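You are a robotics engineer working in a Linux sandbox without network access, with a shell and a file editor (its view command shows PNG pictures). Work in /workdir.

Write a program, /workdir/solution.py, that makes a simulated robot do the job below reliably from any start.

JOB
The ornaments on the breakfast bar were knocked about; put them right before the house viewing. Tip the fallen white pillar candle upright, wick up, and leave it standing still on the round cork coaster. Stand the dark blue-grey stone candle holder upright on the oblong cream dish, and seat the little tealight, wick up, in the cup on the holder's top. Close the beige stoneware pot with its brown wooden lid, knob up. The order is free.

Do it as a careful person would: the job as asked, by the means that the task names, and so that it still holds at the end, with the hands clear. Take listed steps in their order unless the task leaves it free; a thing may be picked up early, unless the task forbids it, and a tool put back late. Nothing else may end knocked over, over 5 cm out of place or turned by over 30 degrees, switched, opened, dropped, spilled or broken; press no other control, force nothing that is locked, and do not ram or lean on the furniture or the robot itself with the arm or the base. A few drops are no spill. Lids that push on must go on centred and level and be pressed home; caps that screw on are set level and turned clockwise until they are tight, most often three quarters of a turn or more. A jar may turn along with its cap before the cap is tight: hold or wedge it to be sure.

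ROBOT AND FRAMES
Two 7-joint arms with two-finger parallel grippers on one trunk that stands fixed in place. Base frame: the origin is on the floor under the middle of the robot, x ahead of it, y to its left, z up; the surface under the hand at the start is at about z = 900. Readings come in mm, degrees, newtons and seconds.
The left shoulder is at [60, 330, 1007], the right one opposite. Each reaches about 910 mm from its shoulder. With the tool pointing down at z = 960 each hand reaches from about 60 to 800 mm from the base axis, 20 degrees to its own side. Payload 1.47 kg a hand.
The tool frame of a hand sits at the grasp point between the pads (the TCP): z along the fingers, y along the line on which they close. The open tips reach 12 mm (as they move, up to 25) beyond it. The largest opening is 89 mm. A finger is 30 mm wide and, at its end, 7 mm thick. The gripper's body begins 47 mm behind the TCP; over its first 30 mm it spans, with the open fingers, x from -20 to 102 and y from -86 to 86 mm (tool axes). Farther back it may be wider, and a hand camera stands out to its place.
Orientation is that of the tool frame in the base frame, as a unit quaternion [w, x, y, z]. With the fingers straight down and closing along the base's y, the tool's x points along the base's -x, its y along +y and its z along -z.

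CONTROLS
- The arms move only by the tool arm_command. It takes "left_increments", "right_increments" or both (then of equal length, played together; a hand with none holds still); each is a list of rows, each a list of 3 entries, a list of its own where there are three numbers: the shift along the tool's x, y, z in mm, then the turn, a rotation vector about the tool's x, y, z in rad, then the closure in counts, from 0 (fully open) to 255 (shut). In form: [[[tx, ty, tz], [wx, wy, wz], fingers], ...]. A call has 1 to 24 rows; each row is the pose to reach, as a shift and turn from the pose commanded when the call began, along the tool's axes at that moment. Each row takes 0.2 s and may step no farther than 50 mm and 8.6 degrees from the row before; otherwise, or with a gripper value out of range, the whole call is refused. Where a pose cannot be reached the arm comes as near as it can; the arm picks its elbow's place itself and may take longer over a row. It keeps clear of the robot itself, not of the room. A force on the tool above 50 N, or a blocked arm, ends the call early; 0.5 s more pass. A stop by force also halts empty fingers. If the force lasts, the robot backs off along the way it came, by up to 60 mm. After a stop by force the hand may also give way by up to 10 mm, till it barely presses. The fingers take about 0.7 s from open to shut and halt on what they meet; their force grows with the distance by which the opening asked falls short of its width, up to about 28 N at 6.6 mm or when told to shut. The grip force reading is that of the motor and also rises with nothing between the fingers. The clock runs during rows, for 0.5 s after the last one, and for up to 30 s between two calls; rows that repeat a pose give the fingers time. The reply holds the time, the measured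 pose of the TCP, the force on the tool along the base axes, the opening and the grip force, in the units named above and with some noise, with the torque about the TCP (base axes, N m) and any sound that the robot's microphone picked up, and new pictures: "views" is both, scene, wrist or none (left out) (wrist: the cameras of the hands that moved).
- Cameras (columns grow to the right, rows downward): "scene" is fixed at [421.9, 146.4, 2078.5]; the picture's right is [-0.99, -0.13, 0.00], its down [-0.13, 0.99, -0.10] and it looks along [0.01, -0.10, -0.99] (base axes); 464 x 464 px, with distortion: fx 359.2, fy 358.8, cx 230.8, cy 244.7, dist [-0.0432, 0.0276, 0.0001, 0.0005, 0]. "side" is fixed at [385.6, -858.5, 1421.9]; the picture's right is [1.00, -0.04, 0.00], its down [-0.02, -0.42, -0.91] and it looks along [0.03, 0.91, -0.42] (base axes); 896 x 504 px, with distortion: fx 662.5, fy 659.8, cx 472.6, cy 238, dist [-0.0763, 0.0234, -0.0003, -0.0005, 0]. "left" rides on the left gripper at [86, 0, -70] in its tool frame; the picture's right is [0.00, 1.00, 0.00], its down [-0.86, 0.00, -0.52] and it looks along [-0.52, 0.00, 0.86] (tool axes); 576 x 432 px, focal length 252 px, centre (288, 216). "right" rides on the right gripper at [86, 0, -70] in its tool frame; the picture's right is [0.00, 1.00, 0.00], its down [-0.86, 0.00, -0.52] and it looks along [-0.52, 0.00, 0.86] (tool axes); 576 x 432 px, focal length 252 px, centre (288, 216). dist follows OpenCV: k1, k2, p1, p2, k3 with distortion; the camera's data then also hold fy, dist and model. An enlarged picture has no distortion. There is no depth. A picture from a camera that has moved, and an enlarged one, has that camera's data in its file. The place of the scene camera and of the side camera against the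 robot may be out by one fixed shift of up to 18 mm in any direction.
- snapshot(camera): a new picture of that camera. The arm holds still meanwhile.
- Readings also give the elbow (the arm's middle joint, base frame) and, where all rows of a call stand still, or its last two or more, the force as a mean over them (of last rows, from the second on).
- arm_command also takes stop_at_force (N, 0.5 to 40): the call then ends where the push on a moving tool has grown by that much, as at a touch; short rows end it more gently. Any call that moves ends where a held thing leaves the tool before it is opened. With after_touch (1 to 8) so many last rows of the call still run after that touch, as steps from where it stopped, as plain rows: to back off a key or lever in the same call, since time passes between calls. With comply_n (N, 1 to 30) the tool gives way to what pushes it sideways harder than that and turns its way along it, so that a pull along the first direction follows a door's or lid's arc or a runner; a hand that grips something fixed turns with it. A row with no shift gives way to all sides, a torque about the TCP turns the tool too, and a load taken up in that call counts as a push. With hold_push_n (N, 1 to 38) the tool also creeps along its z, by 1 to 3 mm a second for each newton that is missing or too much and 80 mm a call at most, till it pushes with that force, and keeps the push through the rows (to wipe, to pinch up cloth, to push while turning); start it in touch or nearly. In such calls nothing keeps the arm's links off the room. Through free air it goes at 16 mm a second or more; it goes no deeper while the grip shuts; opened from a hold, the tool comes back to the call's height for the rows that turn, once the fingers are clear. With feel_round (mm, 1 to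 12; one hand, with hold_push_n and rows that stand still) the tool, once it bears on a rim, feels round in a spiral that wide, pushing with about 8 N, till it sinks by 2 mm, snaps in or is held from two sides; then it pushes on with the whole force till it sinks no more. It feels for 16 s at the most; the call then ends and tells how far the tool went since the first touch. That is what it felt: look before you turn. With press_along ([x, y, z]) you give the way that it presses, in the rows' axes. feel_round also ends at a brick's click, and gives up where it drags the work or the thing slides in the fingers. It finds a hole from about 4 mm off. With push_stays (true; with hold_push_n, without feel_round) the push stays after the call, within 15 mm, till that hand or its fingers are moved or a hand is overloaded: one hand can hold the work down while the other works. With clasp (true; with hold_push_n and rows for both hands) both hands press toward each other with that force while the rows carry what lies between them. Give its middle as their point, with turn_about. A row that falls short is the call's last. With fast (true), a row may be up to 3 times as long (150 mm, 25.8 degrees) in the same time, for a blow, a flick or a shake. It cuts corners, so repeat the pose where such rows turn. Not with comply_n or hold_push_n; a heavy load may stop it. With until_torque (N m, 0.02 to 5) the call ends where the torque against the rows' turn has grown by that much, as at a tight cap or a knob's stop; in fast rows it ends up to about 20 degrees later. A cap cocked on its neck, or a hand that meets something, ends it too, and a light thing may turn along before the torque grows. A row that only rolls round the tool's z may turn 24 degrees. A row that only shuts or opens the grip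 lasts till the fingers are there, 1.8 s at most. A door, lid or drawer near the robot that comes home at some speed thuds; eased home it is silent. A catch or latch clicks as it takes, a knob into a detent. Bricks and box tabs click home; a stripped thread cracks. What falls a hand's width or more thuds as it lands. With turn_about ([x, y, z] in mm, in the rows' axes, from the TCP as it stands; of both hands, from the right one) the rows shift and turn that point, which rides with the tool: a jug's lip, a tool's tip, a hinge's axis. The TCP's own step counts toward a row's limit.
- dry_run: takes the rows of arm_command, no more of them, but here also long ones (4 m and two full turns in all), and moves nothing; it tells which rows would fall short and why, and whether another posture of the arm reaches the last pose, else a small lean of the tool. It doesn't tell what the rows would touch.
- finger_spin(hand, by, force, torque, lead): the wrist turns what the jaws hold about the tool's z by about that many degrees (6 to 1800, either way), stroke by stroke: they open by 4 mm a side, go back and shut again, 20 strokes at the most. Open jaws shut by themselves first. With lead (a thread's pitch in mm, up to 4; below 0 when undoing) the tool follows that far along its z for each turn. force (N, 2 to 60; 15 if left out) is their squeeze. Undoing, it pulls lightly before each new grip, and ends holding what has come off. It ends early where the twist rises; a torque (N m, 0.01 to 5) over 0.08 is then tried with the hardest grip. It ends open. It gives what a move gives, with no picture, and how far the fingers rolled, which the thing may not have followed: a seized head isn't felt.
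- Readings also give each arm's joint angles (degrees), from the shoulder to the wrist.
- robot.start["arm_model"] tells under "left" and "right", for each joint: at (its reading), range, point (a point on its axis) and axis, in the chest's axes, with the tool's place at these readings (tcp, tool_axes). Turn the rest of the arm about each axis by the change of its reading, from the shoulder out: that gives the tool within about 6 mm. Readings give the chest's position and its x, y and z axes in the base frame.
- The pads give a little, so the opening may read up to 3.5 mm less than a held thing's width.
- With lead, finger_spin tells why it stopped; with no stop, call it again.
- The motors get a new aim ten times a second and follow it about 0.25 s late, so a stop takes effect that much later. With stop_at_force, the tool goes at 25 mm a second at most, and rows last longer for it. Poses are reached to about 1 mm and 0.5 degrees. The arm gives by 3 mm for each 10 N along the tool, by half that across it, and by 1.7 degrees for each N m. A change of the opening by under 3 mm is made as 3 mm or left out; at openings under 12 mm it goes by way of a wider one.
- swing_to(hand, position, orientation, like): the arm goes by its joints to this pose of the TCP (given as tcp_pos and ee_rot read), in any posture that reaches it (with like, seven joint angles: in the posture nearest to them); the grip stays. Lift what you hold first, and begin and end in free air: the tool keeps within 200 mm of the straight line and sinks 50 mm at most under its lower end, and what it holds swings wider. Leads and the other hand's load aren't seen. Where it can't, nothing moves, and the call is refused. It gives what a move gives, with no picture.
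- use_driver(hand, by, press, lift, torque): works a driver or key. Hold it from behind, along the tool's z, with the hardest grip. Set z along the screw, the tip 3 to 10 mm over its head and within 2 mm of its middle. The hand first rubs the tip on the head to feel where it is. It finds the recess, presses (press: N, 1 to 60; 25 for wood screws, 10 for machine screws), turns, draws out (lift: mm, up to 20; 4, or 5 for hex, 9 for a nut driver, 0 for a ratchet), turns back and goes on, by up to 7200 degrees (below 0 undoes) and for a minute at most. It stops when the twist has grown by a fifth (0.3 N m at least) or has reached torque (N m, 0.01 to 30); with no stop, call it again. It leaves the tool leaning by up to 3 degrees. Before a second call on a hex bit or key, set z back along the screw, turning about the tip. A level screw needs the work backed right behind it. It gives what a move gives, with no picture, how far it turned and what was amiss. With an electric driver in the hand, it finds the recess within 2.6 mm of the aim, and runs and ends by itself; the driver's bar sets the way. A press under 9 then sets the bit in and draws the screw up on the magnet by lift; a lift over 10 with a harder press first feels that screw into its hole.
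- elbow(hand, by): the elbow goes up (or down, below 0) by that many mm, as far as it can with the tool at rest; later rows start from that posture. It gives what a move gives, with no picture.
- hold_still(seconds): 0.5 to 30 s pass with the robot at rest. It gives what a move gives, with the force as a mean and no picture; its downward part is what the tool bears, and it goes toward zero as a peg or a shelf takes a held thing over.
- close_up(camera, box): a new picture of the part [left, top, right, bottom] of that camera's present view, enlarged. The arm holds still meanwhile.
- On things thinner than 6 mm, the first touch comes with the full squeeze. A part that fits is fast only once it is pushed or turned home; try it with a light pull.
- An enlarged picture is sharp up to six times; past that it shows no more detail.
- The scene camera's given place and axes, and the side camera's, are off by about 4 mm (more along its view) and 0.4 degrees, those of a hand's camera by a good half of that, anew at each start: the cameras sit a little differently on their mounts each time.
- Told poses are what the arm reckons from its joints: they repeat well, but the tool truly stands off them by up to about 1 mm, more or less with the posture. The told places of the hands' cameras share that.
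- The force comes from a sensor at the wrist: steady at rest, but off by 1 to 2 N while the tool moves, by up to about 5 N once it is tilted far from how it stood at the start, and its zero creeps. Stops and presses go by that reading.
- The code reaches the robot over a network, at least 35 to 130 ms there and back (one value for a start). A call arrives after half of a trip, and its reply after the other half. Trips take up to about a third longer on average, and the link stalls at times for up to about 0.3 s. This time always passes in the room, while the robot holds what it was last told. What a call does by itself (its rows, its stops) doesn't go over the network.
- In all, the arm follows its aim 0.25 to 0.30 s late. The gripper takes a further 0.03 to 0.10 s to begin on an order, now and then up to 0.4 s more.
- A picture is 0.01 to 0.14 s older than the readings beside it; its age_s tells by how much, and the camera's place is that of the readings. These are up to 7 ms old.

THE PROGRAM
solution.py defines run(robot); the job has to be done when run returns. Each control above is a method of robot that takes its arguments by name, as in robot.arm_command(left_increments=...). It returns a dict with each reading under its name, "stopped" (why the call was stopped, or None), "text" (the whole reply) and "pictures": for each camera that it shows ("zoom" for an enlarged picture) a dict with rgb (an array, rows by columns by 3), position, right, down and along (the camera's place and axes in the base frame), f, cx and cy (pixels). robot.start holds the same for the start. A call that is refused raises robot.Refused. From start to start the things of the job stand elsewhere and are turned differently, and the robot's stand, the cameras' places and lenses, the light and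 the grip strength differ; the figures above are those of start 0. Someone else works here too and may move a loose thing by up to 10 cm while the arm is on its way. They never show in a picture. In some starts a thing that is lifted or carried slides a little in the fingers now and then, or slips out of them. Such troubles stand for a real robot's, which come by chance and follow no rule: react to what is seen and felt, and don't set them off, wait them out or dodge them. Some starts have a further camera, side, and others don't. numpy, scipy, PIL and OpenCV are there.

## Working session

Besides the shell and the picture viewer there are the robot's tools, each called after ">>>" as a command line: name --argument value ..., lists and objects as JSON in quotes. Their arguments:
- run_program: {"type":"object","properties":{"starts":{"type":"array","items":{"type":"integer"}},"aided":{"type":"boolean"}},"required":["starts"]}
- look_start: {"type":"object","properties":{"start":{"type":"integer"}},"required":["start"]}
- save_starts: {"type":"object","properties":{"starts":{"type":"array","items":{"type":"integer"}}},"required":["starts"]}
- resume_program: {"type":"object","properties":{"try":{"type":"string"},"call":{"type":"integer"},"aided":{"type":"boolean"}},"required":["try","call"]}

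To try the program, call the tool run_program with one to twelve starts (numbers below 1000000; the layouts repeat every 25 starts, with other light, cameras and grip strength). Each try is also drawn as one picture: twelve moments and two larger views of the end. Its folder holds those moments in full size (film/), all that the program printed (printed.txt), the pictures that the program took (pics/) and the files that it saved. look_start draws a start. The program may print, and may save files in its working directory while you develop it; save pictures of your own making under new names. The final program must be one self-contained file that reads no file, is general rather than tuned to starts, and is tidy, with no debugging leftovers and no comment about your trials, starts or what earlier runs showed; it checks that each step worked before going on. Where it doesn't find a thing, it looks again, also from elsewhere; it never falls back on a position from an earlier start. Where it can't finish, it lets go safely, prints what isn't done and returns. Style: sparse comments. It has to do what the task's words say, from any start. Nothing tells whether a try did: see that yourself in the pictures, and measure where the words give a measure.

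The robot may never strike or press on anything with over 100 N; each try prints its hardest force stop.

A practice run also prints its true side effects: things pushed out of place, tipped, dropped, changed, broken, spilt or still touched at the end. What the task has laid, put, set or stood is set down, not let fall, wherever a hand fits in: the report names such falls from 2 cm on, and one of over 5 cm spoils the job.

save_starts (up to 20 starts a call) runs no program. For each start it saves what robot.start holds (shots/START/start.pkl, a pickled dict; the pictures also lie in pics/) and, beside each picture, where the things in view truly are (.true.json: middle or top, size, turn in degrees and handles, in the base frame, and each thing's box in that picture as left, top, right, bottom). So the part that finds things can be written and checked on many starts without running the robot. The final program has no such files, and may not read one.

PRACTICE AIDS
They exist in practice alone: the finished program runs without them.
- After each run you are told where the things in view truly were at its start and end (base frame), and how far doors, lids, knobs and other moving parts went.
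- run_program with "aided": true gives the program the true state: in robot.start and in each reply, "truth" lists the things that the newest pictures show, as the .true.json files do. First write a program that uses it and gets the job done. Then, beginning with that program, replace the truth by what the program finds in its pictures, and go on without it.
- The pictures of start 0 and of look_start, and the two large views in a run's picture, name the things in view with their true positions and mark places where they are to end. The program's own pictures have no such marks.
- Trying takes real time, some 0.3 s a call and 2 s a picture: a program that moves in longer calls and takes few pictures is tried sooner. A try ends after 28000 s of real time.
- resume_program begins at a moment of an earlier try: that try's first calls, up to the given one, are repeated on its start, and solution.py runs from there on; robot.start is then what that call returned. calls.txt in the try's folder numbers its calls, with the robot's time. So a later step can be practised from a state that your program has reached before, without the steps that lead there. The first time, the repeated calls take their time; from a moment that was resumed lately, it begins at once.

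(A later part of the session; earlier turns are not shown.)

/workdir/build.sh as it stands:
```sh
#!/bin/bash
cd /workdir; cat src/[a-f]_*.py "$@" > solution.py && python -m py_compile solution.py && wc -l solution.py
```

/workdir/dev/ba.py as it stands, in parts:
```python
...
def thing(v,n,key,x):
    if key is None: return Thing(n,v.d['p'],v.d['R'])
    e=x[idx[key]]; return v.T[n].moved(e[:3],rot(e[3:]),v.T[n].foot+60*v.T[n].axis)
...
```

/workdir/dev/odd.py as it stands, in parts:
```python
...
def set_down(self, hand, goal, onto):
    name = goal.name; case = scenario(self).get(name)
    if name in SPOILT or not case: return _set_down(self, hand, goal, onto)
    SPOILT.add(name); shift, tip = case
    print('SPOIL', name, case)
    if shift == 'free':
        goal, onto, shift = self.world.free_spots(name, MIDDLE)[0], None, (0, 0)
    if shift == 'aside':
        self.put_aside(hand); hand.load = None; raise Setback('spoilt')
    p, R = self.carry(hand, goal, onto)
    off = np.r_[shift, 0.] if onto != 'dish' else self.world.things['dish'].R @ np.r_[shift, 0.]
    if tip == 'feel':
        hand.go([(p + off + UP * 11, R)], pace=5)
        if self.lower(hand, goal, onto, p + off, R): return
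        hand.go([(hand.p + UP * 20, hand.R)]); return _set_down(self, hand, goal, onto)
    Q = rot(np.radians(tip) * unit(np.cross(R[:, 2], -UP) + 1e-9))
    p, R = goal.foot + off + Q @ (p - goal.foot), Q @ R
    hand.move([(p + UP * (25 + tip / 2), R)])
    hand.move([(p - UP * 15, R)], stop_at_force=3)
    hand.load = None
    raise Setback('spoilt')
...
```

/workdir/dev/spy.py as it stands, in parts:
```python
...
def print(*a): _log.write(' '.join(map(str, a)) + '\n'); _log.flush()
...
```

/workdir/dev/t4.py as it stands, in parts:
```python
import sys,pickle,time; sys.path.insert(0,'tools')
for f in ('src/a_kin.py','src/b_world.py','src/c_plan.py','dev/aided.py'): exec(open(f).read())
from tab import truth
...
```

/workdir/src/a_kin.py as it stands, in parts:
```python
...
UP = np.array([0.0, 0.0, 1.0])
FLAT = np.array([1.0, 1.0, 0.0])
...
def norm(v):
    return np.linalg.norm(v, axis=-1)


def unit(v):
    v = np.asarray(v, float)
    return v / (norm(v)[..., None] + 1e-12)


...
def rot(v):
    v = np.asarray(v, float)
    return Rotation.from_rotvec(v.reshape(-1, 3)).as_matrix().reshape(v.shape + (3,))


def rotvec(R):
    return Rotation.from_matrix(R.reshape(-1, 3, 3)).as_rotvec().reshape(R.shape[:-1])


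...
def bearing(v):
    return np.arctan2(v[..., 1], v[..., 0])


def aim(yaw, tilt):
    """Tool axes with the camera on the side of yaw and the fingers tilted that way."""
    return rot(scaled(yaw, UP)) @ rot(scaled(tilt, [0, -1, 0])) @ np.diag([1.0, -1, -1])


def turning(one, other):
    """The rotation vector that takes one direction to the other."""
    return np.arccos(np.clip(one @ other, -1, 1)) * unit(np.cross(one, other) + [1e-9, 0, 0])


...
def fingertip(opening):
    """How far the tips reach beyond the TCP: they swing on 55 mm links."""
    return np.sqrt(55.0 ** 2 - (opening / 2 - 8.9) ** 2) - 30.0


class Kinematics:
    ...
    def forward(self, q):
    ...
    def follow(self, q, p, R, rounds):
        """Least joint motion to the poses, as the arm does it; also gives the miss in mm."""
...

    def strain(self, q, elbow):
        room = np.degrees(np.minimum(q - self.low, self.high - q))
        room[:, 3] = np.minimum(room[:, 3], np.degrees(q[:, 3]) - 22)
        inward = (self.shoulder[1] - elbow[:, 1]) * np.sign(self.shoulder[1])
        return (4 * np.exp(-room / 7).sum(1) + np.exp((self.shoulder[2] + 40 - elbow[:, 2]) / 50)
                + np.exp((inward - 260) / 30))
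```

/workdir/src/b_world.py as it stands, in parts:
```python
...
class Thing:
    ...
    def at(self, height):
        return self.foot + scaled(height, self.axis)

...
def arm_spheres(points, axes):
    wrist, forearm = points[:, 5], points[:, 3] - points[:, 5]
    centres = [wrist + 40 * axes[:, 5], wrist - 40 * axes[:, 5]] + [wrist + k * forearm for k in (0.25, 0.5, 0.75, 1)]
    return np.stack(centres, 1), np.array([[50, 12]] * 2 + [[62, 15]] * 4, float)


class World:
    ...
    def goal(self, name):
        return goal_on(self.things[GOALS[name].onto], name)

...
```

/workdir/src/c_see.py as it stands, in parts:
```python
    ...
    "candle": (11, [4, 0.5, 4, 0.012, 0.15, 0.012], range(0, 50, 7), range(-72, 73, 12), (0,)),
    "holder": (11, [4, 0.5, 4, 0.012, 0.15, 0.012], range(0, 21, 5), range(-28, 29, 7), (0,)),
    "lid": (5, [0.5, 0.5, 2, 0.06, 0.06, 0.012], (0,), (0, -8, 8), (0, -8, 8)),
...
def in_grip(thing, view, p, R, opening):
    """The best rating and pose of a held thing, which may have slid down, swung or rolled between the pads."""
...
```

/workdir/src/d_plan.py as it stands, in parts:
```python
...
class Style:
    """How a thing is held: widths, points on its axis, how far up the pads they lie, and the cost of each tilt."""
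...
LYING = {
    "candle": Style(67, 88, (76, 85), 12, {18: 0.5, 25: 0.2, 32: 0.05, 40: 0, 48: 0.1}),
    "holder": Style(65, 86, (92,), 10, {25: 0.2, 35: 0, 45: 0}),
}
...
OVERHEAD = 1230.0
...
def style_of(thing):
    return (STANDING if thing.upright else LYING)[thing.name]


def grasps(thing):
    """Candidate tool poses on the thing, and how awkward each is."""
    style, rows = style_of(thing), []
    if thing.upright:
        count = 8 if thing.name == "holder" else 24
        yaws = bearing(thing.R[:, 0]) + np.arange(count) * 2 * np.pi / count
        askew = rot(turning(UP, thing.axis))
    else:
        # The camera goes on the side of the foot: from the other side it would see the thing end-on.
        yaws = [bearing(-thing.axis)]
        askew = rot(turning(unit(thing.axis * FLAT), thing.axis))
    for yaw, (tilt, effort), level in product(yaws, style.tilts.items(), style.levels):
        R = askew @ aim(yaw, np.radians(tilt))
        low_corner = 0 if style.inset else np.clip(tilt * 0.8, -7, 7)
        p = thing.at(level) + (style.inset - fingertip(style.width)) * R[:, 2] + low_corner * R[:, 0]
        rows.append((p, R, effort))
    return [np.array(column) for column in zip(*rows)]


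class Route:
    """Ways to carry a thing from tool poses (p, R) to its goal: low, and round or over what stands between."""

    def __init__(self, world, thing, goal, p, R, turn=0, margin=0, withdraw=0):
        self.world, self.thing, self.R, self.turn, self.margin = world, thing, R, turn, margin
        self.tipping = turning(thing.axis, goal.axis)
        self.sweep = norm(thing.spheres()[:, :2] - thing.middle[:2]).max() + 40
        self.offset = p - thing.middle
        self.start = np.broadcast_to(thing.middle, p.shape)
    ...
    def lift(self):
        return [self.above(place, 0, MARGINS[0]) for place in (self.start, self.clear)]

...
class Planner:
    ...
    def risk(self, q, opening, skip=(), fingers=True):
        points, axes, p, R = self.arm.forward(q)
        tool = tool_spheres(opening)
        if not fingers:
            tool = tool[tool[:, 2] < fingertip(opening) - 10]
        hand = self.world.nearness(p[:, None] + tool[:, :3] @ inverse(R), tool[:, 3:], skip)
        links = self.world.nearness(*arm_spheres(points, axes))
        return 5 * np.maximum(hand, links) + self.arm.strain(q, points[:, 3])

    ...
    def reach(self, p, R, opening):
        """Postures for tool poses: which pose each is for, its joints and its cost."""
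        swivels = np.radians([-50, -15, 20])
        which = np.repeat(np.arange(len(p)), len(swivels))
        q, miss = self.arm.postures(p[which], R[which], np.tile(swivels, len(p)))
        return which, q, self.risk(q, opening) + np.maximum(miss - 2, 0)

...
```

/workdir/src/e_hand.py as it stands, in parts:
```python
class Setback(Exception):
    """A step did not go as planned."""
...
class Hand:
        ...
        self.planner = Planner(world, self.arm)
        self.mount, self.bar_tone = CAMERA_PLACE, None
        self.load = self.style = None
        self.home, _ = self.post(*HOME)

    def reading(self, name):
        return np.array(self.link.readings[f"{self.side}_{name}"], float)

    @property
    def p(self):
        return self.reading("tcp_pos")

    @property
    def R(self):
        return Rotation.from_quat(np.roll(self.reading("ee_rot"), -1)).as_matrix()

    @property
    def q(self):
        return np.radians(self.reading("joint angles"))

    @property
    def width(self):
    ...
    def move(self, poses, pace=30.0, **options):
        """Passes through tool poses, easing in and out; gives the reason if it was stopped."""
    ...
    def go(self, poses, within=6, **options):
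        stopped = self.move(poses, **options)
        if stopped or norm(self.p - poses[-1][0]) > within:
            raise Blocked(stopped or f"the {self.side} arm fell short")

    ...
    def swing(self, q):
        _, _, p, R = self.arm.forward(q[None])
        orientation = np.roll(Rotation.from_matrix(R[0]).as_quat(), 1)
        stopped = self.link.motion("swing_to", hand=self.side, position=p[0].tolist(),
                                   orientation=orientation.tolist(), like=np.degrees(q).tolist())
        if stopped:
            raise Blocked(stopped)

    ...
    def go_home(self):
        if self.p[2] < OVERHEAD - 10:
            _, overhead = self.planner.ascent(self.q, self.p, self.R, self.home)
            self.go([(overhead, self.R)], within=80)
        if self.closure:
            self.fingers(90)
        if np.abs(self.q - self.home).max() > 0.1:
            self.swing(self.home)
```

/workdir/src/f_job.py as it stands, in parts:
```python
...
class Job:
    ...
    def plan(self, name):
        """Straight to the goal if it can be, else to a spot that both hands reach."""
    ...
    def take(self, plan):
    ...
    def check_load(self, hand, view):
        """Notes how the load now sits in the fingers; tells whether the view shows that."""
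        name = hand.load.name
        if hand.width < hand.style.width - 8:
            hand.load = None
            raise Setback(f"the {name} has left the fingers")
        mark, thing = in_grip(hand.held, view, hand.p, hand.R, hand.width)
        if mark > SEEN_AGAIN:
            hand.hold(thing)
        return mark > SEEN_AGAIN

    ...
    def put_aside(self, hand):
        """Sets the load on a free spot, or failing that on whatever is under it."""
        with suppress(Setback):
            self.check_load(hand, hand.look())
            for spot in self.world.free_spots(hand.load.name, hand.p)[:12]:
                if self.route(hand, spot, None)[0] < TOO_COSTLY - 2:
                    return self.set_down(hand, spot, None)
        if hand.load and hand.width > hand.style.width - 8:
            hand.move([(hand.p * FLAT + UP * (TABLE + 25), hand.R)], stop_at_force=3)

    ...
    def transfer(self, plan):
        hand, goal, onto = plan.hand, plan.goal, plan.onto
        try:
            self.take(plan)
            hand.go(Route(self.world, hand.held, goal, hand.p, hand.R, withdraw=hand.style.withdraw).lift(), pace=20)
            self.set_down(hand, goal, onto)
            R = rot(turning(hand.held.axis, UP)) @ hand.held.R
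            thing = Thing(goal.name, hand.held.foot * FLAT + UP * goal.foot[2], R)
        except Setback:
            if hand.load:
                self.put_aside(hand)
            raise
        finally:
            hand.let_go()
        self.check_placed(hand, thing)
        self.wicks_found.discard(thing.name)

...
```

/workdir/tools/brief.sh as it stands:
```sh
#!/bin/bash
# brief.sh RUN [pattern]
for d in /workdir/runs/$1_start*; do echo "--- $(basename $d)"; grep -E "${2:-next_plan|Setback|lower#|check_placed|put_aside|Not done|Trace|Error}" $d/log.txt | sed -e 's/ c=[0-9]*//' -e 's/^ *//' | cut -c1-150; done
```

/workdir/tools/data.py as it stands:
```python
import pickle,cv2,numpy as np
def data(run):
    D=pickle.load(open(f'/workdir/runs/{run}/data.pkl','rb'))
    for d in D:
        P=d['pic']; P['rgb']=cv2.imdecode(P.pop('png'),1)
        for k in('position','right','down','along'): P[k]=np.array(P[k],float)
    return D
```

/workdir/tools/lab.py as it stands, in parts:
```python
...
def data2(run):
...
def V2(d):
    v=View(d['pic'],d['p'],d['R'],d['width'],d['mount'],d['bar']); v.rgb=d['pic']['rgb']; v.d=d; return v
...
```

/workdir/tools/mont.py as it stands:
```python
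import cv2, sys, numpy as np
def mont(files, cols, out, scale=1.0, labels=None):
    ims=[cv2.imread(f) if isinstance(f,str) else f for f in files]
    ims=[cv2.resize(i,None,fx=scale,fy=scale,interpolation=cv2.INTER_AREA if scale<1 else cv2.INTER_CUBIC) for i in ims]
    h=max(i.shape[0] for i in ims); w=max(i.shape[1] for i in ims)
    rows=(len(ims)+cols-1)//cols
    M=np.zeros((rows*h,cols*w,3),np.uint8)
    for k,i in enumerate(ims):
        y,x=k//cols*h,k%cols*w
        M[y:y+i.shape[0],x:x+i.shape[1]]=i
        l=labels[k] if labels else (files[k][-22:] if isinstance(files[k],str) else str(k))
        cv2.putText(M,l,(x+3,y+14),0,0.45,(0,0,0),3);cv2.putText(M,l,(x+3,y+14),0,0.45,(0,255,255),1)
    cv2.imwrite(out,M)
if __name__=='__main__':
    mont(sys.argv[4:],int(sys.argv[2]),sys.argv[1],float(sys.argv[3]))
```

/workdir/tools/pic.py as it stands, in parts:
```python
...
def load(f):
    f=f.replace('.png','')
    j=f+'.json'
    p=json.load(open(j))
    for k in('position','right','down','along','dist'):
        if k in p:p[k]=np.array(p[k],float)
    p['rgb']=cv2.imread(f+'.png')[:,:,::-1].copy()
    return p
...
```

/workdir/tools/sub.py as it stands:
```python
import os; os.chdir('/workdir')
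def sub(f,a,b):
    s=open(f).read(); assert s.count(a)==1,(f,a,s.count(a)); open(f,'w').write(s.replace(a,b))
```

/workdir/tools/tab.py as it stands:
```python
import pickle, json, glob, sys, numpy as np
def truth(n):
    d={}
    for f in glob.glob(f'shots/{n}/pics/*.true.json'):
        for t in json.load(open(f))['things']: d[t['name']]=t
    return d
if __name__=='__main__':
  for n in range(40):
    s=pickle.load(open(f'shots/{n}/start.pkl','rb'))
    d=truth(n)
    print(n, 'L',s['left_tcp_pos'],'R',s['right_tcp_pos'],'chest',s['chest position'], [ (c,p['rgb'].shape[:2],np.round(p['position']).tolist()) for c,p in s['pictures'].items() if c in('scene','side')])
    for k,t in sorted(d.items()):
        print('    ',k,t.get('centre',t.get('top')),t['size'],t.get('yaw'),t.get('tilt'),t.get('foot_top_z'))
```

```bash
cd /workdir && tools/brief.sh 020 'SPOIL|next_plan|Setback|put_aside|Not done|Trace|Error|lower#.* False' | cut -c1-250 | uniq -c | sed 's/^ *1 //' | grep -v "candle>coaster left cost 0.6"; grep -B1 -m2 "Setback: swing" runs/020_start0/log.txt | cut -c1-500;  grep -E "search#.* holder" runs/020_start3/log.txt | tail -n +2 | sed -e 's/ c=[0-9]*//' -e 's/  */ /g' | cut -c1-170
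```

```text
--- 020_start0
next_plan#27 t=135 == lid>pot left cost 0.7 yaw -45 tilt 0
next_plan#37 t=189 == holder>dish right cost 2.9 yaw -0 tilt 75
SPOIL holder ('free', 72)
Setback: spoilt
next_plan#50 t=284 == holder>dish left cost 0.4 yaw 11 tilt 75
lower#59 t=326 False foot [-0.1  0.   6.4] lean 0.2
lower#62 t=334 False foot [0.7 0.2 6.2] lean 0.2
lower#65 t=342 False foot [ 0.9 -0.4  6.4] lean 0.1
lower#68 t=350 False foot [0.1 0.7 5.9] lean 0.1
put_aside#68 t=354 at [ 451.2  -10.9 1034.2]
Setback: the left arm fell short
next_plan#76 t=410 == holder>dish left cost 0.4 yaw 35 tilt 75
put_aside#84 t=449 at [ 413.8   25.  1004.7]
Setback: the left arm fell short
next_plan#92 t=506 == holder>dish left cost 0.4 yaw 36 tilt 75
put_aside#100 t=546 at [ 413.4   26.  1006.3]
Setback: the left arm fell short
next_plan#102 t=558 == holder>dish left cost 0.4 yaw 35 tilt 75
put_aside#107 t=588 at [ 304.2 -129.9 1011.9]
     24 Setback: the left arm fell short
Not done: the holder is not upright in its place on the dish.
Not done: the tealight is not upright in its place on the holder.
--- 020_start1
next_plan#34 t=191 == lid>pot left cost 1.5 yaw -60 tilt 9
SPOIL lid ((12, 0), 0)
Setback: spoilt
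next_plan#47 t=290 == lid>pot left cost 0.8 yaw 89 tilt 1
next_plan#56 t=331 == holder>dish right cost 1.5 yaw -1 tilt 75
put_aside#59 t=354 at [ 608.1 -371.4 1026.6]
Setback: stopped in row 6 (right hand): the held thing left the tool
next_plan#67 t=412 == holder>dish right cost 1.4 yaw -5 tilt 75
SPOIL holder ((0, 55), 0)
Setback: spoilt
next_plan#80 t=508 == holder>dish left cost 0.4 yaw -93 tilt 72
put_aside#83 t=538 at [ 385.2  -18.6 1039. ]
Setback: stopped in row 7 (left hand): the held thing left the tool
next_plan#91 t=598 == holder>dish left cost 0.5 yaw -71 tilt 68
next_plan#100 t=653 == tealight>holder right cost 0.3 yaw 45 tilt 0
SPOIL tealight ((0, 14), 0)
Setback: spoilt
next_plan#116 t=766 == tealight>holder right cost 0.3 yaw -15 tilt 0
--- 020_start3
SPOIL candle ((45, 0), 0)
Setback: spoilt
next_plan#31 t=178 == candle>coaster left cost 0.4 yaw -121 tilt -15
next_plan#49 t=286 == lid>pot left cost 1.5 yaw -90 tilt 9
next_plan#59 t=343 == holder>dish right cost 2.9 yaw -0 tilt 75
Setback: stopped in row 8 (right hand): the force on the tool changed by as much as was asked
next_plan#67 t=413 == holder>dish right cost 0.7 yaw -50 tilt 75
SPOIL holder ((0, 0), 72)
Setback: spoilt
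Setback: the right arm fell short
Not done: the holder is not upright in its place on the dish.
Not done: the tealight is not upright in its place on the holder.
--- 020_start5
next_plan#29 t=164 == lid>pot left cost 0.8 yaw -45 tilt 0
SPOIL lid ((25, 0), 0)
Setback: spoilt
next_plan#42 t=254 == lid>pot left cost 0.7 yaw -76 tilt 1
next_plan#51 t=300 == holder>dish right cost 2.6 yaw -1 tilt 75
SPOIL holder ((0, 75), 0)
Setback: spoilt
next_plan#64 t=389 == holder>dish left cost 0.4 yaw -93 tilt 81
Setback: swing_to was refused: it found no way there; nothing moved
next_plan#66 t=401 == holder>dish left cost 0.5 yaw -138 tilt 64
next_plan#75 t=449 == tealight>holder left cost 0.3 yaw -75 tilt 0
SPOIL tealight ((18, 0), 0)
Setback: spoilt
next_plan#88 t=542 == tealight>holder right cost 0.3 yaw -44 tilt -2
 search#67 t=413 0.49 0.48 0.45 0.45 0.43 0.43 0.41 0.00* holder [ 639.4 -328.1 961.2] lean 0.0 ERR [-0.6 -1.1 -0.8] true tilt 0
 search#80 t=508 0.52 0.47 0.35 0.34 0.31 0.29 0.29 0.08* 0.07* 0.07* 0.07* 0.06* 0.01* holder [561.7 9.4 942.7] lean 91.7 ERR [ 0.7 -0.6 -2.3] true tilt 90
```

```bash
cd /workdir && grep -n "" runs/020_start0/log.txt | sed -n '/next_plan#50/,/next_plan#76/p' | grep -v -E "check_target|confirmed|search|rating| plan#" | sed -e 's/ c=[0-9]*//' -e 's/  */ /g' -e 's/the force on the tool changed by as much/force/' | cut -c1-170 | head -24; grep -n "" runs/020_start0/log.txt | sed -n '/next_plan#102/,$p' | grep -v -E "check_target|confirmed|search|rating| plan#" | sed -e 's/ c=[0-9]*//' -e 's/  */ /g' | cut -c1-170 | head -16; ls runs/020_start0 runs/020_start0/film
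```

```text
79:next_plan#50 t=284 == holder>dish left cost 0.4 yaw 11 tilt 75
82:take#52 t=310 width 66.8 holder [482.8 -23.1 962.4] lean 0.0 ERR [ 0.8 -0.1 0.4] true tilt 0
83:in_grip#53 t=312 0.55 moved 0.4 holder [395.2 -42.2 997. ] lean 0.3 ERR [ 0.2 -0.2 -0. ] true tilt 0
85:route#53 t=312 cost 0.3 turn 0 margin 22.0 bow 0
86: in_grip#54 t=314 0.30 moved 23.3 holder [ 343.6 -115.5 975.7] lean 11.8 ERR [ 3.6 -11.5 -1.3] true tilt 19
87: route#54 t=314 cost 0.6 turn 0 margin 22.0 bow 0
88: in_grip#55 t=314 0.33 moved 0.4 holder [ 343.9 -115.6 975.3] lean 11.9 ERR [ 3.9 -11.6 -1.7] true tilt 19
89: route#55 t=314 cost 0.6 turn 0 margin 22.0 bow 0
90: in_grip#56 t=318 0.26 moved 5.8 holder [455. -10.9 982.9] lean 6.8 ERR [ 3. -10.9 -1.1] true tilt 16
91: route#56 t=318 cost 0.6 turn 0 margin 22.0 bow 0
92: in_grip#57 t=319 0.29 moved 0.4 holder [459.3 -9.6 983.4] lean 0.2 ERR [ 2.3 -10.6 -1.6] true tilt 14
93: route#57 t=319 cost 0.6 turn 0 margin 22.0 bow 0
94: in_grip#58 t=322 0.28 moved 0.3 holder [460.1 -10.8 972.7] lean 0.3 ERR [ 3.1 -10.8 -2.3] true tilt 14
95: stop: force [450.4, -11.0, 1034.4] F [0.6, -0.4, -4.6] w 64.8 
96: in_grip#59 t=326 0.29 moved 0.3 holder [459.7 -9.9 968.4] lean 0.2 ERR [ 2.7 -10.9 -0.6] true tilt 14
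97: lower#59 t=326 False foot [-0.1 0. 6.4] lean 0.2
98: in_grip#60 t=328 0.29 moved 0.2 holder [459.5 -9.5 988.1] lean 0.2 ERR [ 2.5 -11.5 -0.9] true tilt 14
99: route#60 t=328 cost 0.6 turn 0 margin 22.0 bow 0
100: in_grip#61 t=331 0.29 moved 0.2 holder [460.3 -11.2 973.2] lean 0.5 ERR [ 2.3 -11.2 -0.8] true tilt 14
101: stop: force [451.2, -10.6, 1034.1] F [0.2, -0.3, -4.5] w 64.8 
102: in_grip#62 t=334 0.31 moved 0.2 holder [460.5 -9.6 968.2] lean 0.2 ERR [ 2.5 -10.6 -0.8] true tilt 14
103: lower#62 t=334 False foot [0.7 0.2 6.2] lean 0.2
104: in_grip#63 t=336 0.30 moved 0.2 holder [460.3 -9.1 988.4] lean 0.1 ERR [ 2.3 -11.1 -0.6] true tilt 14
105: route#63 t=336 cost 0.6 turn 0 margin 22.0 bow 0
170:next_plan#102 t=558 == holder>dish left cost 0.4 yaw 35 tilt 75
173:take#104 t=580 width 67.2 holder [420.2 30.4 962.4] lean 0.1 ERR [ 1.2 -0.6 0.4] true tilt 0
174:in_grip#105 t=582 0.55 moved 0.2 holder [342.3 -15. 995.9] lean 0.3 ERR [ 0.3 -0. -0.1] true tilt 0
176:route#105 t=582 cost 0.3 turn -22 margin 22.0 bow 0
177: in_grip#106 t=584 0.57 moved 0.1 holder [ 311.9 -128.8 996.4] lean 0.3 ERR [ 0.9 -0.8 0.4] true tilt 0
178: route#106 t=584 cost 0.6 turn 0 margin 22.0 bow 0
179: in_grip#107 t=584 0.57 moved 0.0 holder [ 312. -128.8 996.4] lean 0.2 ERR [-0. -0.8 0.4] true tilt 0
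180: route#107 t=584 cost 0.6 turn 0 margin 22.0 bow 0
181: stop: the force on the tool changed by as much [304.2, -129.9, 1011.9] F [-0.1, -0.8, -4.5] w 67.2 
182:put_aside#107 t=588 at [ 304.2 -129.9 1011.9]
183:Setback: the left arm fell short
184:Setback: the left arm fell short
185:Setback: the left arm fell short
186:Setback: the left arm fell short
187:Setback: the left arm fell short
188:Setback: the left arm fell short
runs/020_start0:
calls.txt
data2.pkl
film
film.png
log.txt
pics
printed.txt
solution.py

runs/020_start0/film:
00_0s.png
01_28s.png
02_54s.png
03_104s.png
04_135s.png
05_174s.png
06_205s.png
07_258s.png
08_327s.png
09_406s.png
10_506s.png
11_611s.png
```

View /workdir/runs/020_start0/film.png

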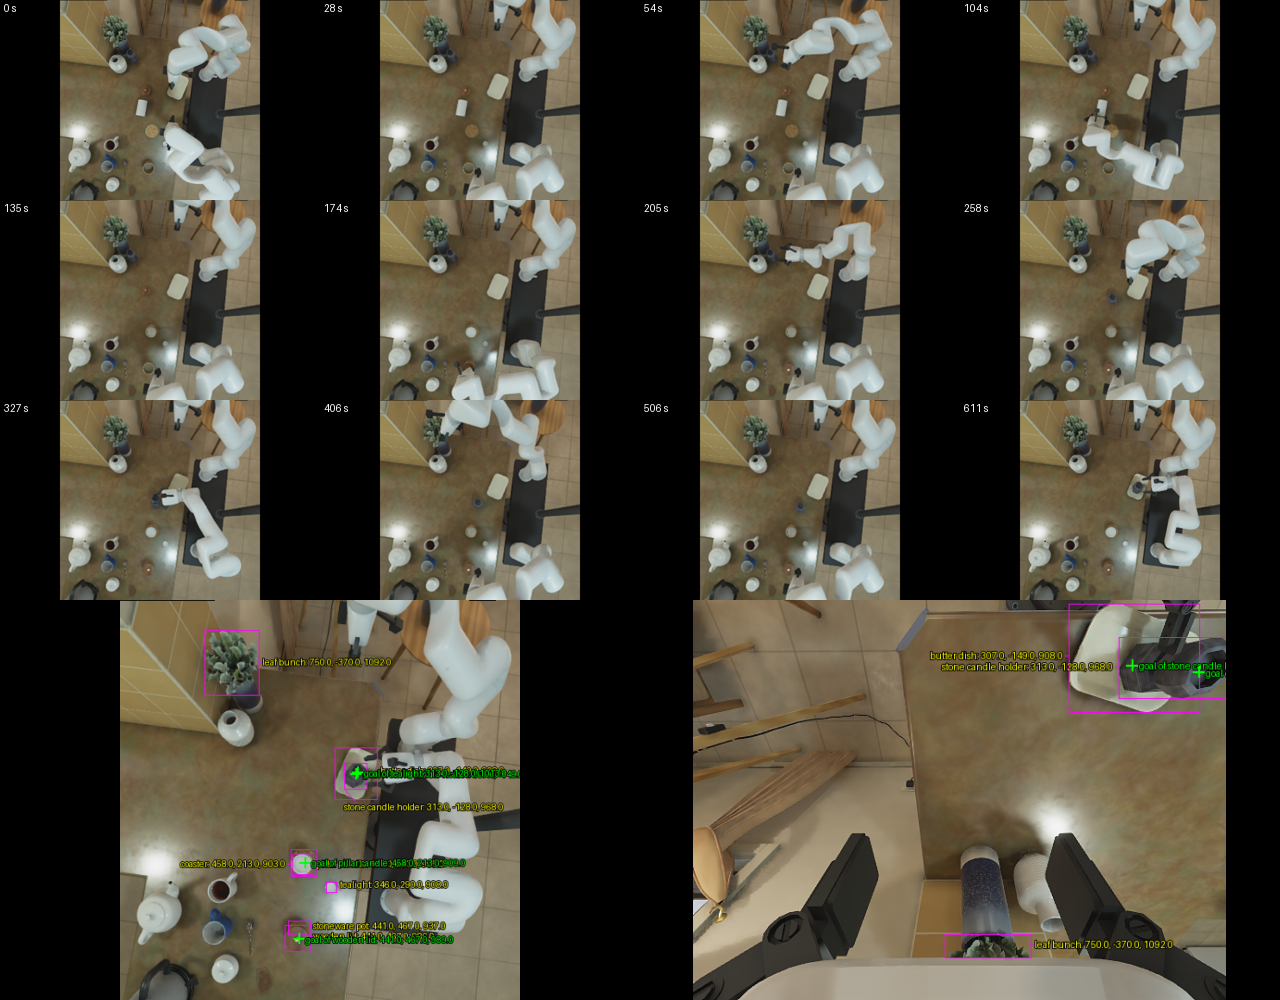

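```bash
cd /workdir && grep -E " plan#" runs/020_start3/log.txt | tail -2; grep -n "" runs/020_start0/log.txt | sed -n '/next_plan#76/,/next_plan#92/p' | grep -v -E "check_target|confirmed|search|rating| plan#" | sed -e 's/ c=[0-9]*//' -e 's/  */ /g' -e 's/the force on the tool changed by as much/force/' | cut -c1-120 | head -8; cat > dev/probe.py <<'E'


def run(robot):
    job = Job(robot); out = open('log.txt', 'w')
    for h in job.hands: h.go_home()
    h = job.hands[0]
    for yaw, z, start, end in [(0, 1010, (480, 0), (200, 0)), (0, 1010, (480, -80), (200, -80)), (0, 1010, (480, -180), (200, -180)), (13, 1010, (480, -130), (200, -130)),
                               (0, 1010, (480, 100), (200, 100)), (-45, 1010, (480, 150), (200, 150)), (0, 1010, (560, 330), (280, 330)), (0, 1200, (480, 0), (200, 0)), (0, 1200, (480, -200), (200, -200))]:
        R = aim(np.radians(yaw), np.radians(75.)); a = np.r_[start, 1250.]
        _, q, c = h.planner.reach(a[None], R[None], 88)
        try: h.swing(q[c.argmin()])
        except Blocked as e: print('blocked', e, file=out); continue
        P = [np.r_[start, z]] + [np.r_[np.array(start) + (np.array(end) - start) * k, z] for k in np.linspace(0, 1, 21)[1:]]
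        rows = [[((p - h.p) @ h.R).tolist(), rotvec(h.R.T @ R).tolist(), 0] for p in P]
        r = robot.dry_run(left_increments=rows)
        print(yaw, z, start, end, np.degrees(h.q).round().tolist(), r['text'][:900].replace('\n', ' | '), file=out)
E
./build.sh dev/probe.py
```

```text
  plan#80 t=508 c=0 holder>dish right cost 33.0 
  plan#82 t=508 c=0 holder>dish right cost 33.0 
124:next_plan#76 t=410 == holder>dish left cost 0.4 yaw 35 tilt 75
127:take#78 t=435 width 67.2 holder [441.1 5.9 962.3] lean 0.3 ERR [ 1.1 -0.1 0.3] true tilt 0
128:in_grip#79 t=437 0.53 moved 0.2 holder [369.9 -44.6 995.4] lean 0.3 ERR [ 0.9 -0.6 0.4] true tilt 0
130:route#79 t=437 cost 0.4 turn -22 margin 22.0 bow 0
131: in_grip#80 t=439 0.54 moved 0.0 holder [370.1 -44.6 995.5] lean 0.3 ERR [ 1.1 -0.6 0.5] true tilt 0
132: route#80 t=439 cost 0.6 turn 0 margin 22.0 bow 0
133: in_grip#81 t=439 0.54 moved 0.0 holder [370. -44.5 995.5] lean 0.3 ERR [ 1. -0.5 0.5] true tilt 0
134: route#81 t=439 cost 0.6 turn 0 margin 22.0 bow 0
1344 solution.py
```

>>> run_program --starts '[0]' --aided true

```text
start 0: the program ran to its end; ended at 36 s after 20 calls; force stops 0; side effects: none; picture: runs/021_start0/film.png
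truly, at the start (base frame, mm): pillar candle middle [556.0, 55.0, 934.0], turned -2.0 degrees; coaster middle [458.0, 213.0, 903.0], turned 170.0 degrees; stone candle holder middle [684.0, -322.0, 962.0], turned -68.0 degrees; butter dish middle [307.0, -149.0, 908.0], turned 74.0 degrees; tealight middle [346.0, 290.0, 908.0], turned -75.0 degrees; candle holder cup top [684.0, -322.0, 1007.0], turned -90.0 degrees; wooden lid middle [550.0, -85.0, 916.0], turned -89.0 degrees; stoneware pot middle [441.0, 467.0, 937.0], turned -152.0 degrees
truly, at the end (base frame, mm): pillar candle middle [556.0, 55.0, 934.0], turned -2.0 degrees; coaster middle [458.0, 213.0, 903.0], turned 170.0 degrees; stone candle holder middle [684.0, -322.0, 962.0], turned -68.0 degrees; butter dish middle [307.0, -149.0, 908.0], turned 74.0 degrees; tealight middle [346.0, 290.0, 908.0], turned -75.0 degrees; candle holder cup top [684.0, -322.0, 1007.0], turned -90.0 degrees; wooden lid middle [550.0, -85.0, 916.0], turned -89.0 degrees; stoneware pot middle [441.0, 467.0, 937.0], turned -152.0 degrees; leaf bunch middle [750.0, -370.0, 1092.0], turned -90.0 degrees; squat vase middle [768.0, -240.0, 988.0], turned -90.0 degrees; tall vase middle [758.0, -381.0, 1013.0], turned -90.0 degrees
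```

```bash
cd /workdir && cut -c1-560 runs/021_start0/log.txt
```

```text
0 1010 (480, 0) (200, 0) [59.0, -18.0, -4.0, 118.0, -80.0, 54.0, 92.0] every row is in reach
0 1010 (480, -80) (200, -80) [71.0, -4.0, -10.0, 104.0, -79.0, 60.0, 93.0] every row is in reach
0 1010 (480, -180) (200, -180) [31.0, 18.0, 47.0, 83.0, -89.0, 76.0, 92.0] left hand would fall short: row 8, 9, 10, 11, 12, 13, 14, 15, 16, 17, 18, 19, 20, 21 (row 8: the arm would meet the other arm; short by 10.0 mm and 0.0 degrees; no clear posture reaches the last pose from here; it does with the tool turned by [-4.0, 0.0, -15.0] degrees about the base axes)
13 1010 (480, -130) (200, -130) [32.0, 19.0, 48.0, 82.0, -89.0, 91.0, 95.0] left hand would fall short: row 8, 9, 10, 11, 12, 13, 14, 15, 16, 17, 18, 19, 20, 21 (row 8: the arm would meet the other arm; short by 16.0 mm and 0.0 degrees; another posture of the arm reaches the last pose)
0 1010 (480, 100) (200, 100) [42.0, -32.0, -1.0, 131.0, -78.0, 41.0, 86.0] every row is in reach
-45 1010 (480, 150) (200, 150) [20.0, -39.0, -1.0, 137.0, 71.0, 27.0, -77.0] left hand would fall short: row 13, 14, 15, 16, 17, 18, 19, 20, 21 (row 13: the arm would meet the robot's body; short by 12.0 mm and 0.0 degrees; no clear posture reaches the last pose from here; it does with the tool turned by [11.0, 11.0, 0.0] degrees about the base axes)
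0 1010 (560, 330) (280, 330) [-20.0, -32.0, 24.0, 134.0, 68.0, 3.0, -56.0] left hand would fall short: row 14, 15, 16, 17, 18, 19, 20, 21 (row 14: the arm would meet the robot's body; short by 6.0 mm and 0.0 degrees; no clear posture reaches the last pose from here; it does with the tool turned by [0.0, 15.0, 0.0] degrees about the base axes)
0 1200 (480, 0) (200, 0) [60.0, -18.0, -4.0, 118.0, -80.0, 54.0, 92.0] left hand would fall short: row 21 (row 21: the arm would meet the robot's body; short by 5.0 mm and 0.0 degrees; no clear posture reaches the last pose from here; it does with the tool turned by [-3.0, -11.0, -10.0] degrees about the base axes)
0 1200 (480, -200) (200, -200) [37.0, 23.0, 43.0, 77.0, -91.0, 79.0, 91.0] left hand would fall short: row 7, 8, 9, 10, 11, 12, 13, 14, 15, 16, 17, 18, 19, 20, 21 (row 7: the arm would meet the other arm; short by 5.0 mm and 0.0 degrees; no clear posture reaches the last pose from here)
```

```bash
cd /workdir && export OMP_NUM_THREADS=1 && cat > dev/t26.py <<'E'
exec(open('/workdir/tools/lab.py').read())
s=pickle.load(open('shots/0/start.pkl','rb')); K=Kinematics(s['arm_model']['left'],s['chest position'])
print(K.shoulder, K.point)
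for yaw,z,y,x0,x,q in [(0,1010,-180,480,392,[31,18,47,83,-89,76,92]),(13,1010,-130,480,398,[32,19,48,82,-89,91,95]),(-45,1010,150,480,324,[20,-39,-1,137,71,27,-77]),(0,1010,330,560,384,[-20,-32,24,134,68,3,-56]),(0,1200,0,480,205,[60,-18,-4,118,-80,54,92]),(0,1200,-200,480,401,[37,23,43,77,-91,79,91]),(0,1010,-80,480,200,[71,-4,-10,104,-79,60,93]),(0,1010,100,480,200,[42,-32,-1,131,-78,41,86])]:
    R=aim(np.radians(yaw),np.radians(75.)); q=np.radians([q])
    for p in np.r_[np.linspace([x0,y,1250],[x0,y,z],8),np.linspace([x0,y,z],[x,y,z],8)]: q,m=K.follow(q,p[None],R[None],4)
    pts,ax,_,_=K.forward(q); c,sz=arm_spheres(pts,ax); c=c[0]
    print(yaw,z,y,x,'wrist',pts[0,5].round(),'own',(norm(c[:,:2]-[60,330])-sz[:,0]).round(),'other',(norm(c[:,:2]-[60,-330])-sz[:,0]).round())
E
python dev/t26.py
```

```text
[  60.2  330.1 1006.9] [[  60.2  330.1 1006.9]
 [  60.2  330.1 1006.9]
 [  20.9  440.5 1275.4]
 [  58.2  408.6 1294. ]
 [ 290.2  230.1 1488. ]
 [ 290.2  230.1 1488. ]
 [ 348.1  180.5 1391.2]]
0 1010 -180 392 wrist [ 165. -118. 1116.] own [435. 386. 320. 243. 168.  99.] other [170. 204. 248. 325. 402. 481.]
13 1010 -130 398 wrist [ 164. -123. 1119.] own [439. 390. 324. 247. 172. 104.] other [169. 197. 245. 322. 400. 480.]
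-45 1010 150 324 wrist [ 121.  267. 1119.] own [ 33.  49. -57.  26. 113. 201.] other [537. 565. 594. 657. 724. 794.]
0 1010 330 384 wrist [ 160.  271. 1074.] own [ 51.  83. -14.   3.  77. 156.] other [582. 538. 603. 663. 727. 794.]
0 1200 0 205 wrist [ -29.   74. 1281.] own [227. 216. 125.  46.   0.  45.] other [353. 375. 436. 521. 607. 693.]
0 1200 -200 401 wrist [ 166. -125. 1278.] own [427. 408. 319. 232. 147.  65.] other [179. 183. 246. 327. 411. 496.]
0 1010 -80 200 wrist [ -25.  -25. 1125.] own [341. 290. 227. 151.  74.  -2.] other [237. 295. 323. 394. 466. 539.]
0 1010 100 200 wrist [ -29.  166. 1110.] own [150. 124.  60.  29.  61. 126.] other [433. 475. 523. 604. 685. 766.]
```

```bash
cd /workdir && export OMP_NUM_THREADS=1 && python - <<'E'
exec(open('tools/sub.py').read())
f='src/a_kin.py'
sub(f,'''    def strain(self, q, elbow):
        room = np.degrees(np.minimum(q - self.low, self.high - q))
        room[:, 3] = np.minimum(room[:, 3], np.degrees(q[:, 3]) - 22)
        inward = (self.shoulder[1] - elbow[:, 1]) * np.sign(self.shoulder[1])
        return (4 * np.exp(-room / 7).sum(1) + np.exp((self.shoulder[2] + 40 - elbow[:, 2]) / 50)
                + np.exp((inward - 260) / 30))
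''','''    def strain(self, q, elbow, wrist):
        """A cost for joints near their ends, a low or inward elbow, and a wrist near either arm's column."""
        room = np.degrees(np.minimum(q - self.low, self.high - q))
        room[:, 3] = np.minimum(room[:, 3], np.degrees(q[:, 3]) - 22)
        low = self.shoulder[2] + 40 - elbow[:, 2]
        inward = (self.shoulder[1] - elbow[:, 1]) * np.sign(self.shoulder[1]) - 260
        gaps = norm((wrist[:, None] - self.shoulder * [(1, 1, 1), (1, -1, 1)]) * FLAT) - (120, 245)
        return 4 * np.exp(-room / 7).sum(1) + np.exp(low / 50) + np.exp(inward / 30) + 4 * np.exp(-gaps / 14).sum(1)
''')
f='src/d_plan.py'
sub(f,'self.arm.strain(q, points[:, 3])','self.arm.strain(q, points[:, 3], points[:, 5])')
sub(f,'''    "candle": Style(67, 88, (76, 85), 12, {18: 0.5, 25: 0.2, 32: 0.05, 40: 0, 48: 0.1}),
    "holder": Style(65, 86, (92,), 10, {25: 0.2, 35: 0, 45: 0}),''','''    "candle": Style(67, 88, (76, 85), 12, {18: 0.5, 25: 0.2, 32: 0.05, 40: 0, 48: 0.1, 0: 4, -8: 4}),
    "holder": Style(65, 86, (98,), 10, {25: 1, 35: 1, 45: 1, 0: 0.5, -12: 0.2, -24: 0}),''')
s=open(f).read(); a=s.index('def grasps'); b=s.index('class Route')
open(f,'w').write(s[:a]+'''def grasps(thing):
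    """Candidate tool poses on the thing, and how awkward each is."""
    style, rows = style_of(thing), []
    if thing.upright:
        count = 8 if thing.name == "holder" else 24
        aims = product(bearing(thing.R[:, 0]) + np.arange(count) * 2 * np.pi / count, style.tilts)
        askew = rot(turning(UP, thing.axis))
    else:
        # The fingers never lean toward the top, which is to come up; the camera should not see it end-on.
        aims = [(bearing(-thing.axis if tilt > 0 else thing.axis), tilt) for tilt in style.tilts]
        askew = rot(turning(unit(thing.axis * FLAT), thing.axis))
    for (yaw, tilt), level in product(aims, style.levels):
        R = askew @ aim(yaw, np.radians(tilt))
        low_corner = 0 if style.inset else np.clip(tilt * 0.8, -7, 7)
        p = thing.at(level) + (style.inset - fingertip(style.width)) * R[:, 2] + low_corner * R[:, 0]
        rows.append((p, R, style.tilts[tilt]))
    return [np.array(column) for column in zip(*rows)]


'''+s[b:])
sub('src/c_see.py','''"holder": (11, [4, 0.5, 4, 0.012, 0.15, 0.012], range(0, 21, 5), range(-28, 29, 7), (0,)),''','''"holder": (11, [4, 0.5, 4, 0.04, 0.15, 0.012], range(0, 25, 6), range(-28, 29, 7), (0, -10, 10)),''')
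f='src/e_hand.py'
sub(f,'''            self.go([(overhead, self.R)], within=80)
''','''            self.move([(overhead, self.R)])
        if self.p[2] < OVERHEAD - 80:
            self.go([(self.p * FLAT + UP * OVERHEAD, self.R)], within=120)
''')
sub(f,'''    @property
    def lowest_tip(self):''','''    @property
    def loaded(self):
        return self.load is not None and self.width > self.style.width - 8

    @property
    def lowest_tip(self):''')
f='src/f_job.py'
sub(f,'''        name = hand.load.name
        if hand.width < hand.style.width - 8:
            hand.load = None
            raise Setback(f"the {name} has left the fingers")
''','''        if not hand.loaded:
            raise Setback(f"the {hand.load.name} has left the fingers")
''')
sub(f,'''        if hand.load and hand.width > hand.style.width - 8:
''','''        if hand.loaded:
''')
sub(f,'''        hand, goal, onto = plan.hand, plan.goal, plan.onto
        try:
            self.take(plan)
            hand.go(Route(self.world, hand.held, goal, hand.p, hand.R, withdraw=hand.style.withdraw).lift(), pace=20)
''','''        hand, goal, onto = plan.hand, plan.goal, plan.onto
        try:
            self.take(plan)
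            grip = hand.R
            hand.go(Route(self.world, hand.held, goal, hand.p, hand.R, withdraw=hand.style.withdraw).lift(), pace=20)
''')
sub(f,'''            if hand.load:
                self.put_aside(hand)
''','''            if hand.loaded:
                self.world.blocked[goal.name].append(grip)
                self.put_aside(hand)
''')
E
python - <<'E'
exec(open('/workdir/tools/lab.py').read())
MID = dict(candle=59.5, coaster=3, holder=62, dish=8, tealight=8, lid=16, pot=37)
D=data2('020_start0'); load=Thing(*D[53]['load'])
for d in D[53:62]:
    th=Thing(load.name,d['p']+d['R']@load.foot,d['R']@load.R); t0=time.time(); m,th=in_grip(th,V2(d),d['p'],d['R'],d['width'])
    if m>.2: load=Thing(th.name,(th.foot-d['p'])@d['R'],d['R'].T@th.R)
    t=d['truth'][th.name]; print(d['n'],f"{m:.2f}",(th.at(62)-t['centre']).round(1),f"{th.lean:.1f}/{t['tilt']} w{d['width']} {time.time()-t0:.1f}s")
E
```

```text
53 0.55 [ 0.2 -0.2 -0. ] 0.3/0 w66.8 1.0s
54 0.43 [ 1.2 -2.2 -1. ] 17.2/19 w65.6 1.0s
55 0.50 [ 0.9 -0.8 -0.5] 18.7/19 w65.6 1.0s
56 0.49 [ 0.9 -0.2  0.6] 16.1/16 w64.8 1.0s
57 0.52 [ 0.  -0.2  0.3] 14.4/14 w64.8 1.0s
58 0.51 [ 1.  -0.2 -0.5] 14.1/14 w64.8 1.0s
59 0.52 [ 0.4 -0.   1.1] 14.6/14 w64.8 1.0s
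60 0.52 [ 0.2 -0.8  0.9] 14.7/14 w64.8 1.0s
61 0.50 [ 0.2 -0.5  0.8] 14.0/14 w64.8 1.0s
```

```bash
cd /workdir && python - <<'E'
exec(open('tools/sub.py').read())
sub('dev/odd.py','''    hand.move([(p + UP * (25 + tip / 2), R)])
    hand.move([(p - UP * 15, R)], stop_at_force=3)
''','''    hand.move([(p + UP * (25 + tip / 3), R)])
    if tip < 60: hand.move([(p - UP * 15, R)], stop_at_force=3)
''')
E
cat > dev/cases.py <<'E'
CASES = {346: dict(holder=('free', 75), tealight=((10, 0), 0)),
         397: dict(holder=((0, 0), 72)),
         741: dict(holder=('free', 75), candle=('free', 70)),
         557: dict(holder=((0, 0), 75), candle=((0, 0), 70))}
E
./build.sh dev/cases.py dev/odd.py dev/spy.py
```

```text
1447 solution.py
```

>>> run_program --starts '[0,3,6,7]' --aided true

```text
start 0: the program ran to its end; ended at 706 s after 268 calls; force stops 0; side effects: candle holder tipped; picture: runs/022_start0/film.png
truly, at the start (base frame, mm): pillar candle middle [556.0, 55.0, 934.0], turned -2.0 degrees; coaster middle [458.0, 213.0, 903.0], turned 170.0 degrees; stone candle holder middle [684.0, -322.0, 962.0], turned -68.0 degrees; butter dish middle [307.0, -149.0, 908.0], turned 74.0 degrees; tealight middle [346.0, 290.0, 908.0], turned -75.0 degrees; candle holder cup top [684.0, -322.0, 1007.0], turned -90.0 degrees; wooden lid middle [550.0, -85.0, 916.0], turned -89.0 degrees; stoneware pot middle [441.0, 467.0, 937.0], turned -152.0 degrees
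truly, at the end (base frame, mm): pillar candle middle [458.0, 213.0, 965.0], turned -83.0 degrees; coaster middle [458.0, 212.0, 903.0], turned 170.0 degrees; stone candle holder middle [532.0, -12.0, 934.0], turned -88.0 degrees; butter dish middle [307.0, -149.0, 908.0], turned 74.0 degrees; tealight middle [346.0, 290.0, 908.0], turned -75.0 degrees; candle holder cup top [576.0, -10.0, 934.0], turned -88.0 degrees; wooden lid middle [442.0, 468.0, 986.0], turned -89.0 degrees; stoneware pot middle [441.0, 467.0, 937.0], turned -152.0 degrees; leaf bunch middle [750.0, -370.0, 1092.0], turned -90.0 degrees; teaspoon middle [615.0, 510.0, 907.0], turned -82.0 degrees
truly, parts that move: kettle switch turns from 0 (shut) to 14 (open) degrees: 0 at the start, 0 to 0 on the way, 0 at the end
Not done: the tealight is not upright in its place on the holder. setbacks 6

start 3: the program ran to its end; ended at 397 s after 182 calls; force stops 0; side effects: none; picture: runs/022_start3/film.png
truly, at the start (base frame, mm): pillar candle middle [556.0, -10.0, 948.0], turned -49.0 degrees; coaster middle [471.0, 261.0, 903.0], turned -7.0 degrees; stone candle holder middle [684.0, -372.0, 962.0], turned -68.0 degrees; butter dish middle [500.0, 88.0, 908.0], turned 100.0 degrees; tealight middle [397.0, 362.0, 908.0], turned -39.0 degrees; candle holder cup top [684.0, -372.0, 1007.0], turned -90.0 degrees; wooden lid middle [550.0, -135.0, 916.0], turned -89.0 degrees; stoneware pot middle [283.0, 449.0, 937.0], turned 28.0 degrees
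truly, at the end (base frame, mm): pillar candle middle [471.0, 261.0, 965.0], turned -74.0 degrees; coaster middle [471.0, 260.0, 903.0], turned -7.0 degrees; stone candle holder middle [503.0, 84.0, 968.0], turned -58.0 degrees; butter dish middle [518.0, 93.0, 908.0], turned 92.0 degrees; tealight middle [504.0, 85.0, 1022.0], turned -39.0 degrees; candle holder cup top [503.0, 84.0, 1013.0], turned -80.0 degrees; wooden lid middle [283.0, 449.0, 986.0], turned -89.0 degrees; stoneware pot middle [283.0, 449.0, 937.0], turned 28.0 degrees; leaf bunch middle [750.0, -420.0, 1092.0], turned -90.0 degrees; teaspoon middle [615.0, 460.0, 907.0], turned -82.0 degrees
All is in place. setbacks 2

start 6: the program ran to its end; ended at 697 s after 285 calls; force stops 0; side effects: none; picture: runs/022_start6/film.png
truly, at the start (base frame, mm): pillar candle middle [620.0, -8.0, 934.0], turned -1.0 degrees; coaster middle [633.0, 216.0, 903.0], turned -167.0 degrees; stone candle holder middle [734.0, -372.0, 962.0], turned -68.0 degrees; butter dish middle [380.0, 103.0, 908.0], turned -55.0 degrees; tealight middle [741.0, 143.0, 908.0], turned -24.0 degrees; candle holder cup top [734.0, -372.0, 1007.0], turned -90.0 degrees; wooden lid middle [600.0, -135.0, 916.0], turned -89.0 degrees; stoneware pot middle [550.0, 86.0, 937.0], turned -23.0 degrees
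truly, at the end (base frame, mm): pillar candle middle [634.0, 217.0, 965.0], turned -133.0 degrees; coaster middle [634.0, 217.0, 903.0], turned -167.0 degrees; stone candle holder middle [381.0, 105.0, 968.0], turned -52.0 degrees; butter dish middle [380.0, 103.0, 908.0], turned -55.0 degrees; tealight middle [379.0, 106.0, 1022.0], turned -23.0 degrees; candle holder cup top [381.0, 105.0, 1013.0], turned -74.0 degrees; wooden lid middle [550.0, 85.0, 986.0], turned -90.0 degrees; stoneware pot middle [550.0, 86.0, 937.0], turned -23.0 degrees; leaf bunch middle [800.0, -420.0, 1092.0], turned -90.0 degrees
All is in place. setbacks 4

start 7: the program ran to its end; ended at 860 s after 305 calls; force stops 0; side effects: candle holder tipped; picture: runs/022_start7/film.png
truly, at the start (base frame, mm): pillar candle middle [604.0, -45.0, 934.0], turned -2.0 degrees; coaster middle [518.0, 443.0, 903.0], turned -68.0 degrees; stone candle holder middle [734.0, -422.0, 962.0], turned -68.0 degrees; butter dish middle [410.0, -294.0, 908.0], turned -108.0 degrees; tealight middle [557.0, 9.0, 908.0], turned 36.0 degrees; candle holder cup top [734.0, -422.0, 1007.0], turned -90.0 degrees; wooden lid middle [600.0, -185.0, 916.0], turned -89.0 degrees; stoneware pot middle [448.0, 133.0, 937.0], turned -48.0 degrees
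truly, at the end (base frame, mm): pillar candle middle [558.0, 494.0, 937.0], turned -16.0 degrees; coaster middle [506.0, 429.0, 903.0], turned -68.0 degrees; stone candle holder middle [447.0, -213.0, 941.0], turned -17.0 degrees; butter dish middle [409.0, -296.0, 908.0], turned -107.0 degrees; tealight middle [557.0, 9.0, 908.0], turned 36.0 degrees; candle holder cup top [460.0, -170.0, 942.0], turned -17.0 degrees; wooden lid middle [448.0, 132.0, 986.0], turned -88.0 degrees; stoneware pot middle [448.0, 133.0, 937.0], turned -48.0 degrees; leaf bunch middle [800.0, -470.0, 1092.0], turned -90.0 degrees
truly, parts that move: kettle switch turns from 0 (shut) to 14 (open) degrees: 0 at the start, 0 to 0 on the way, 0 at the end
Not done: the tealight is not upright in its place on the holder. setbacks 7
```

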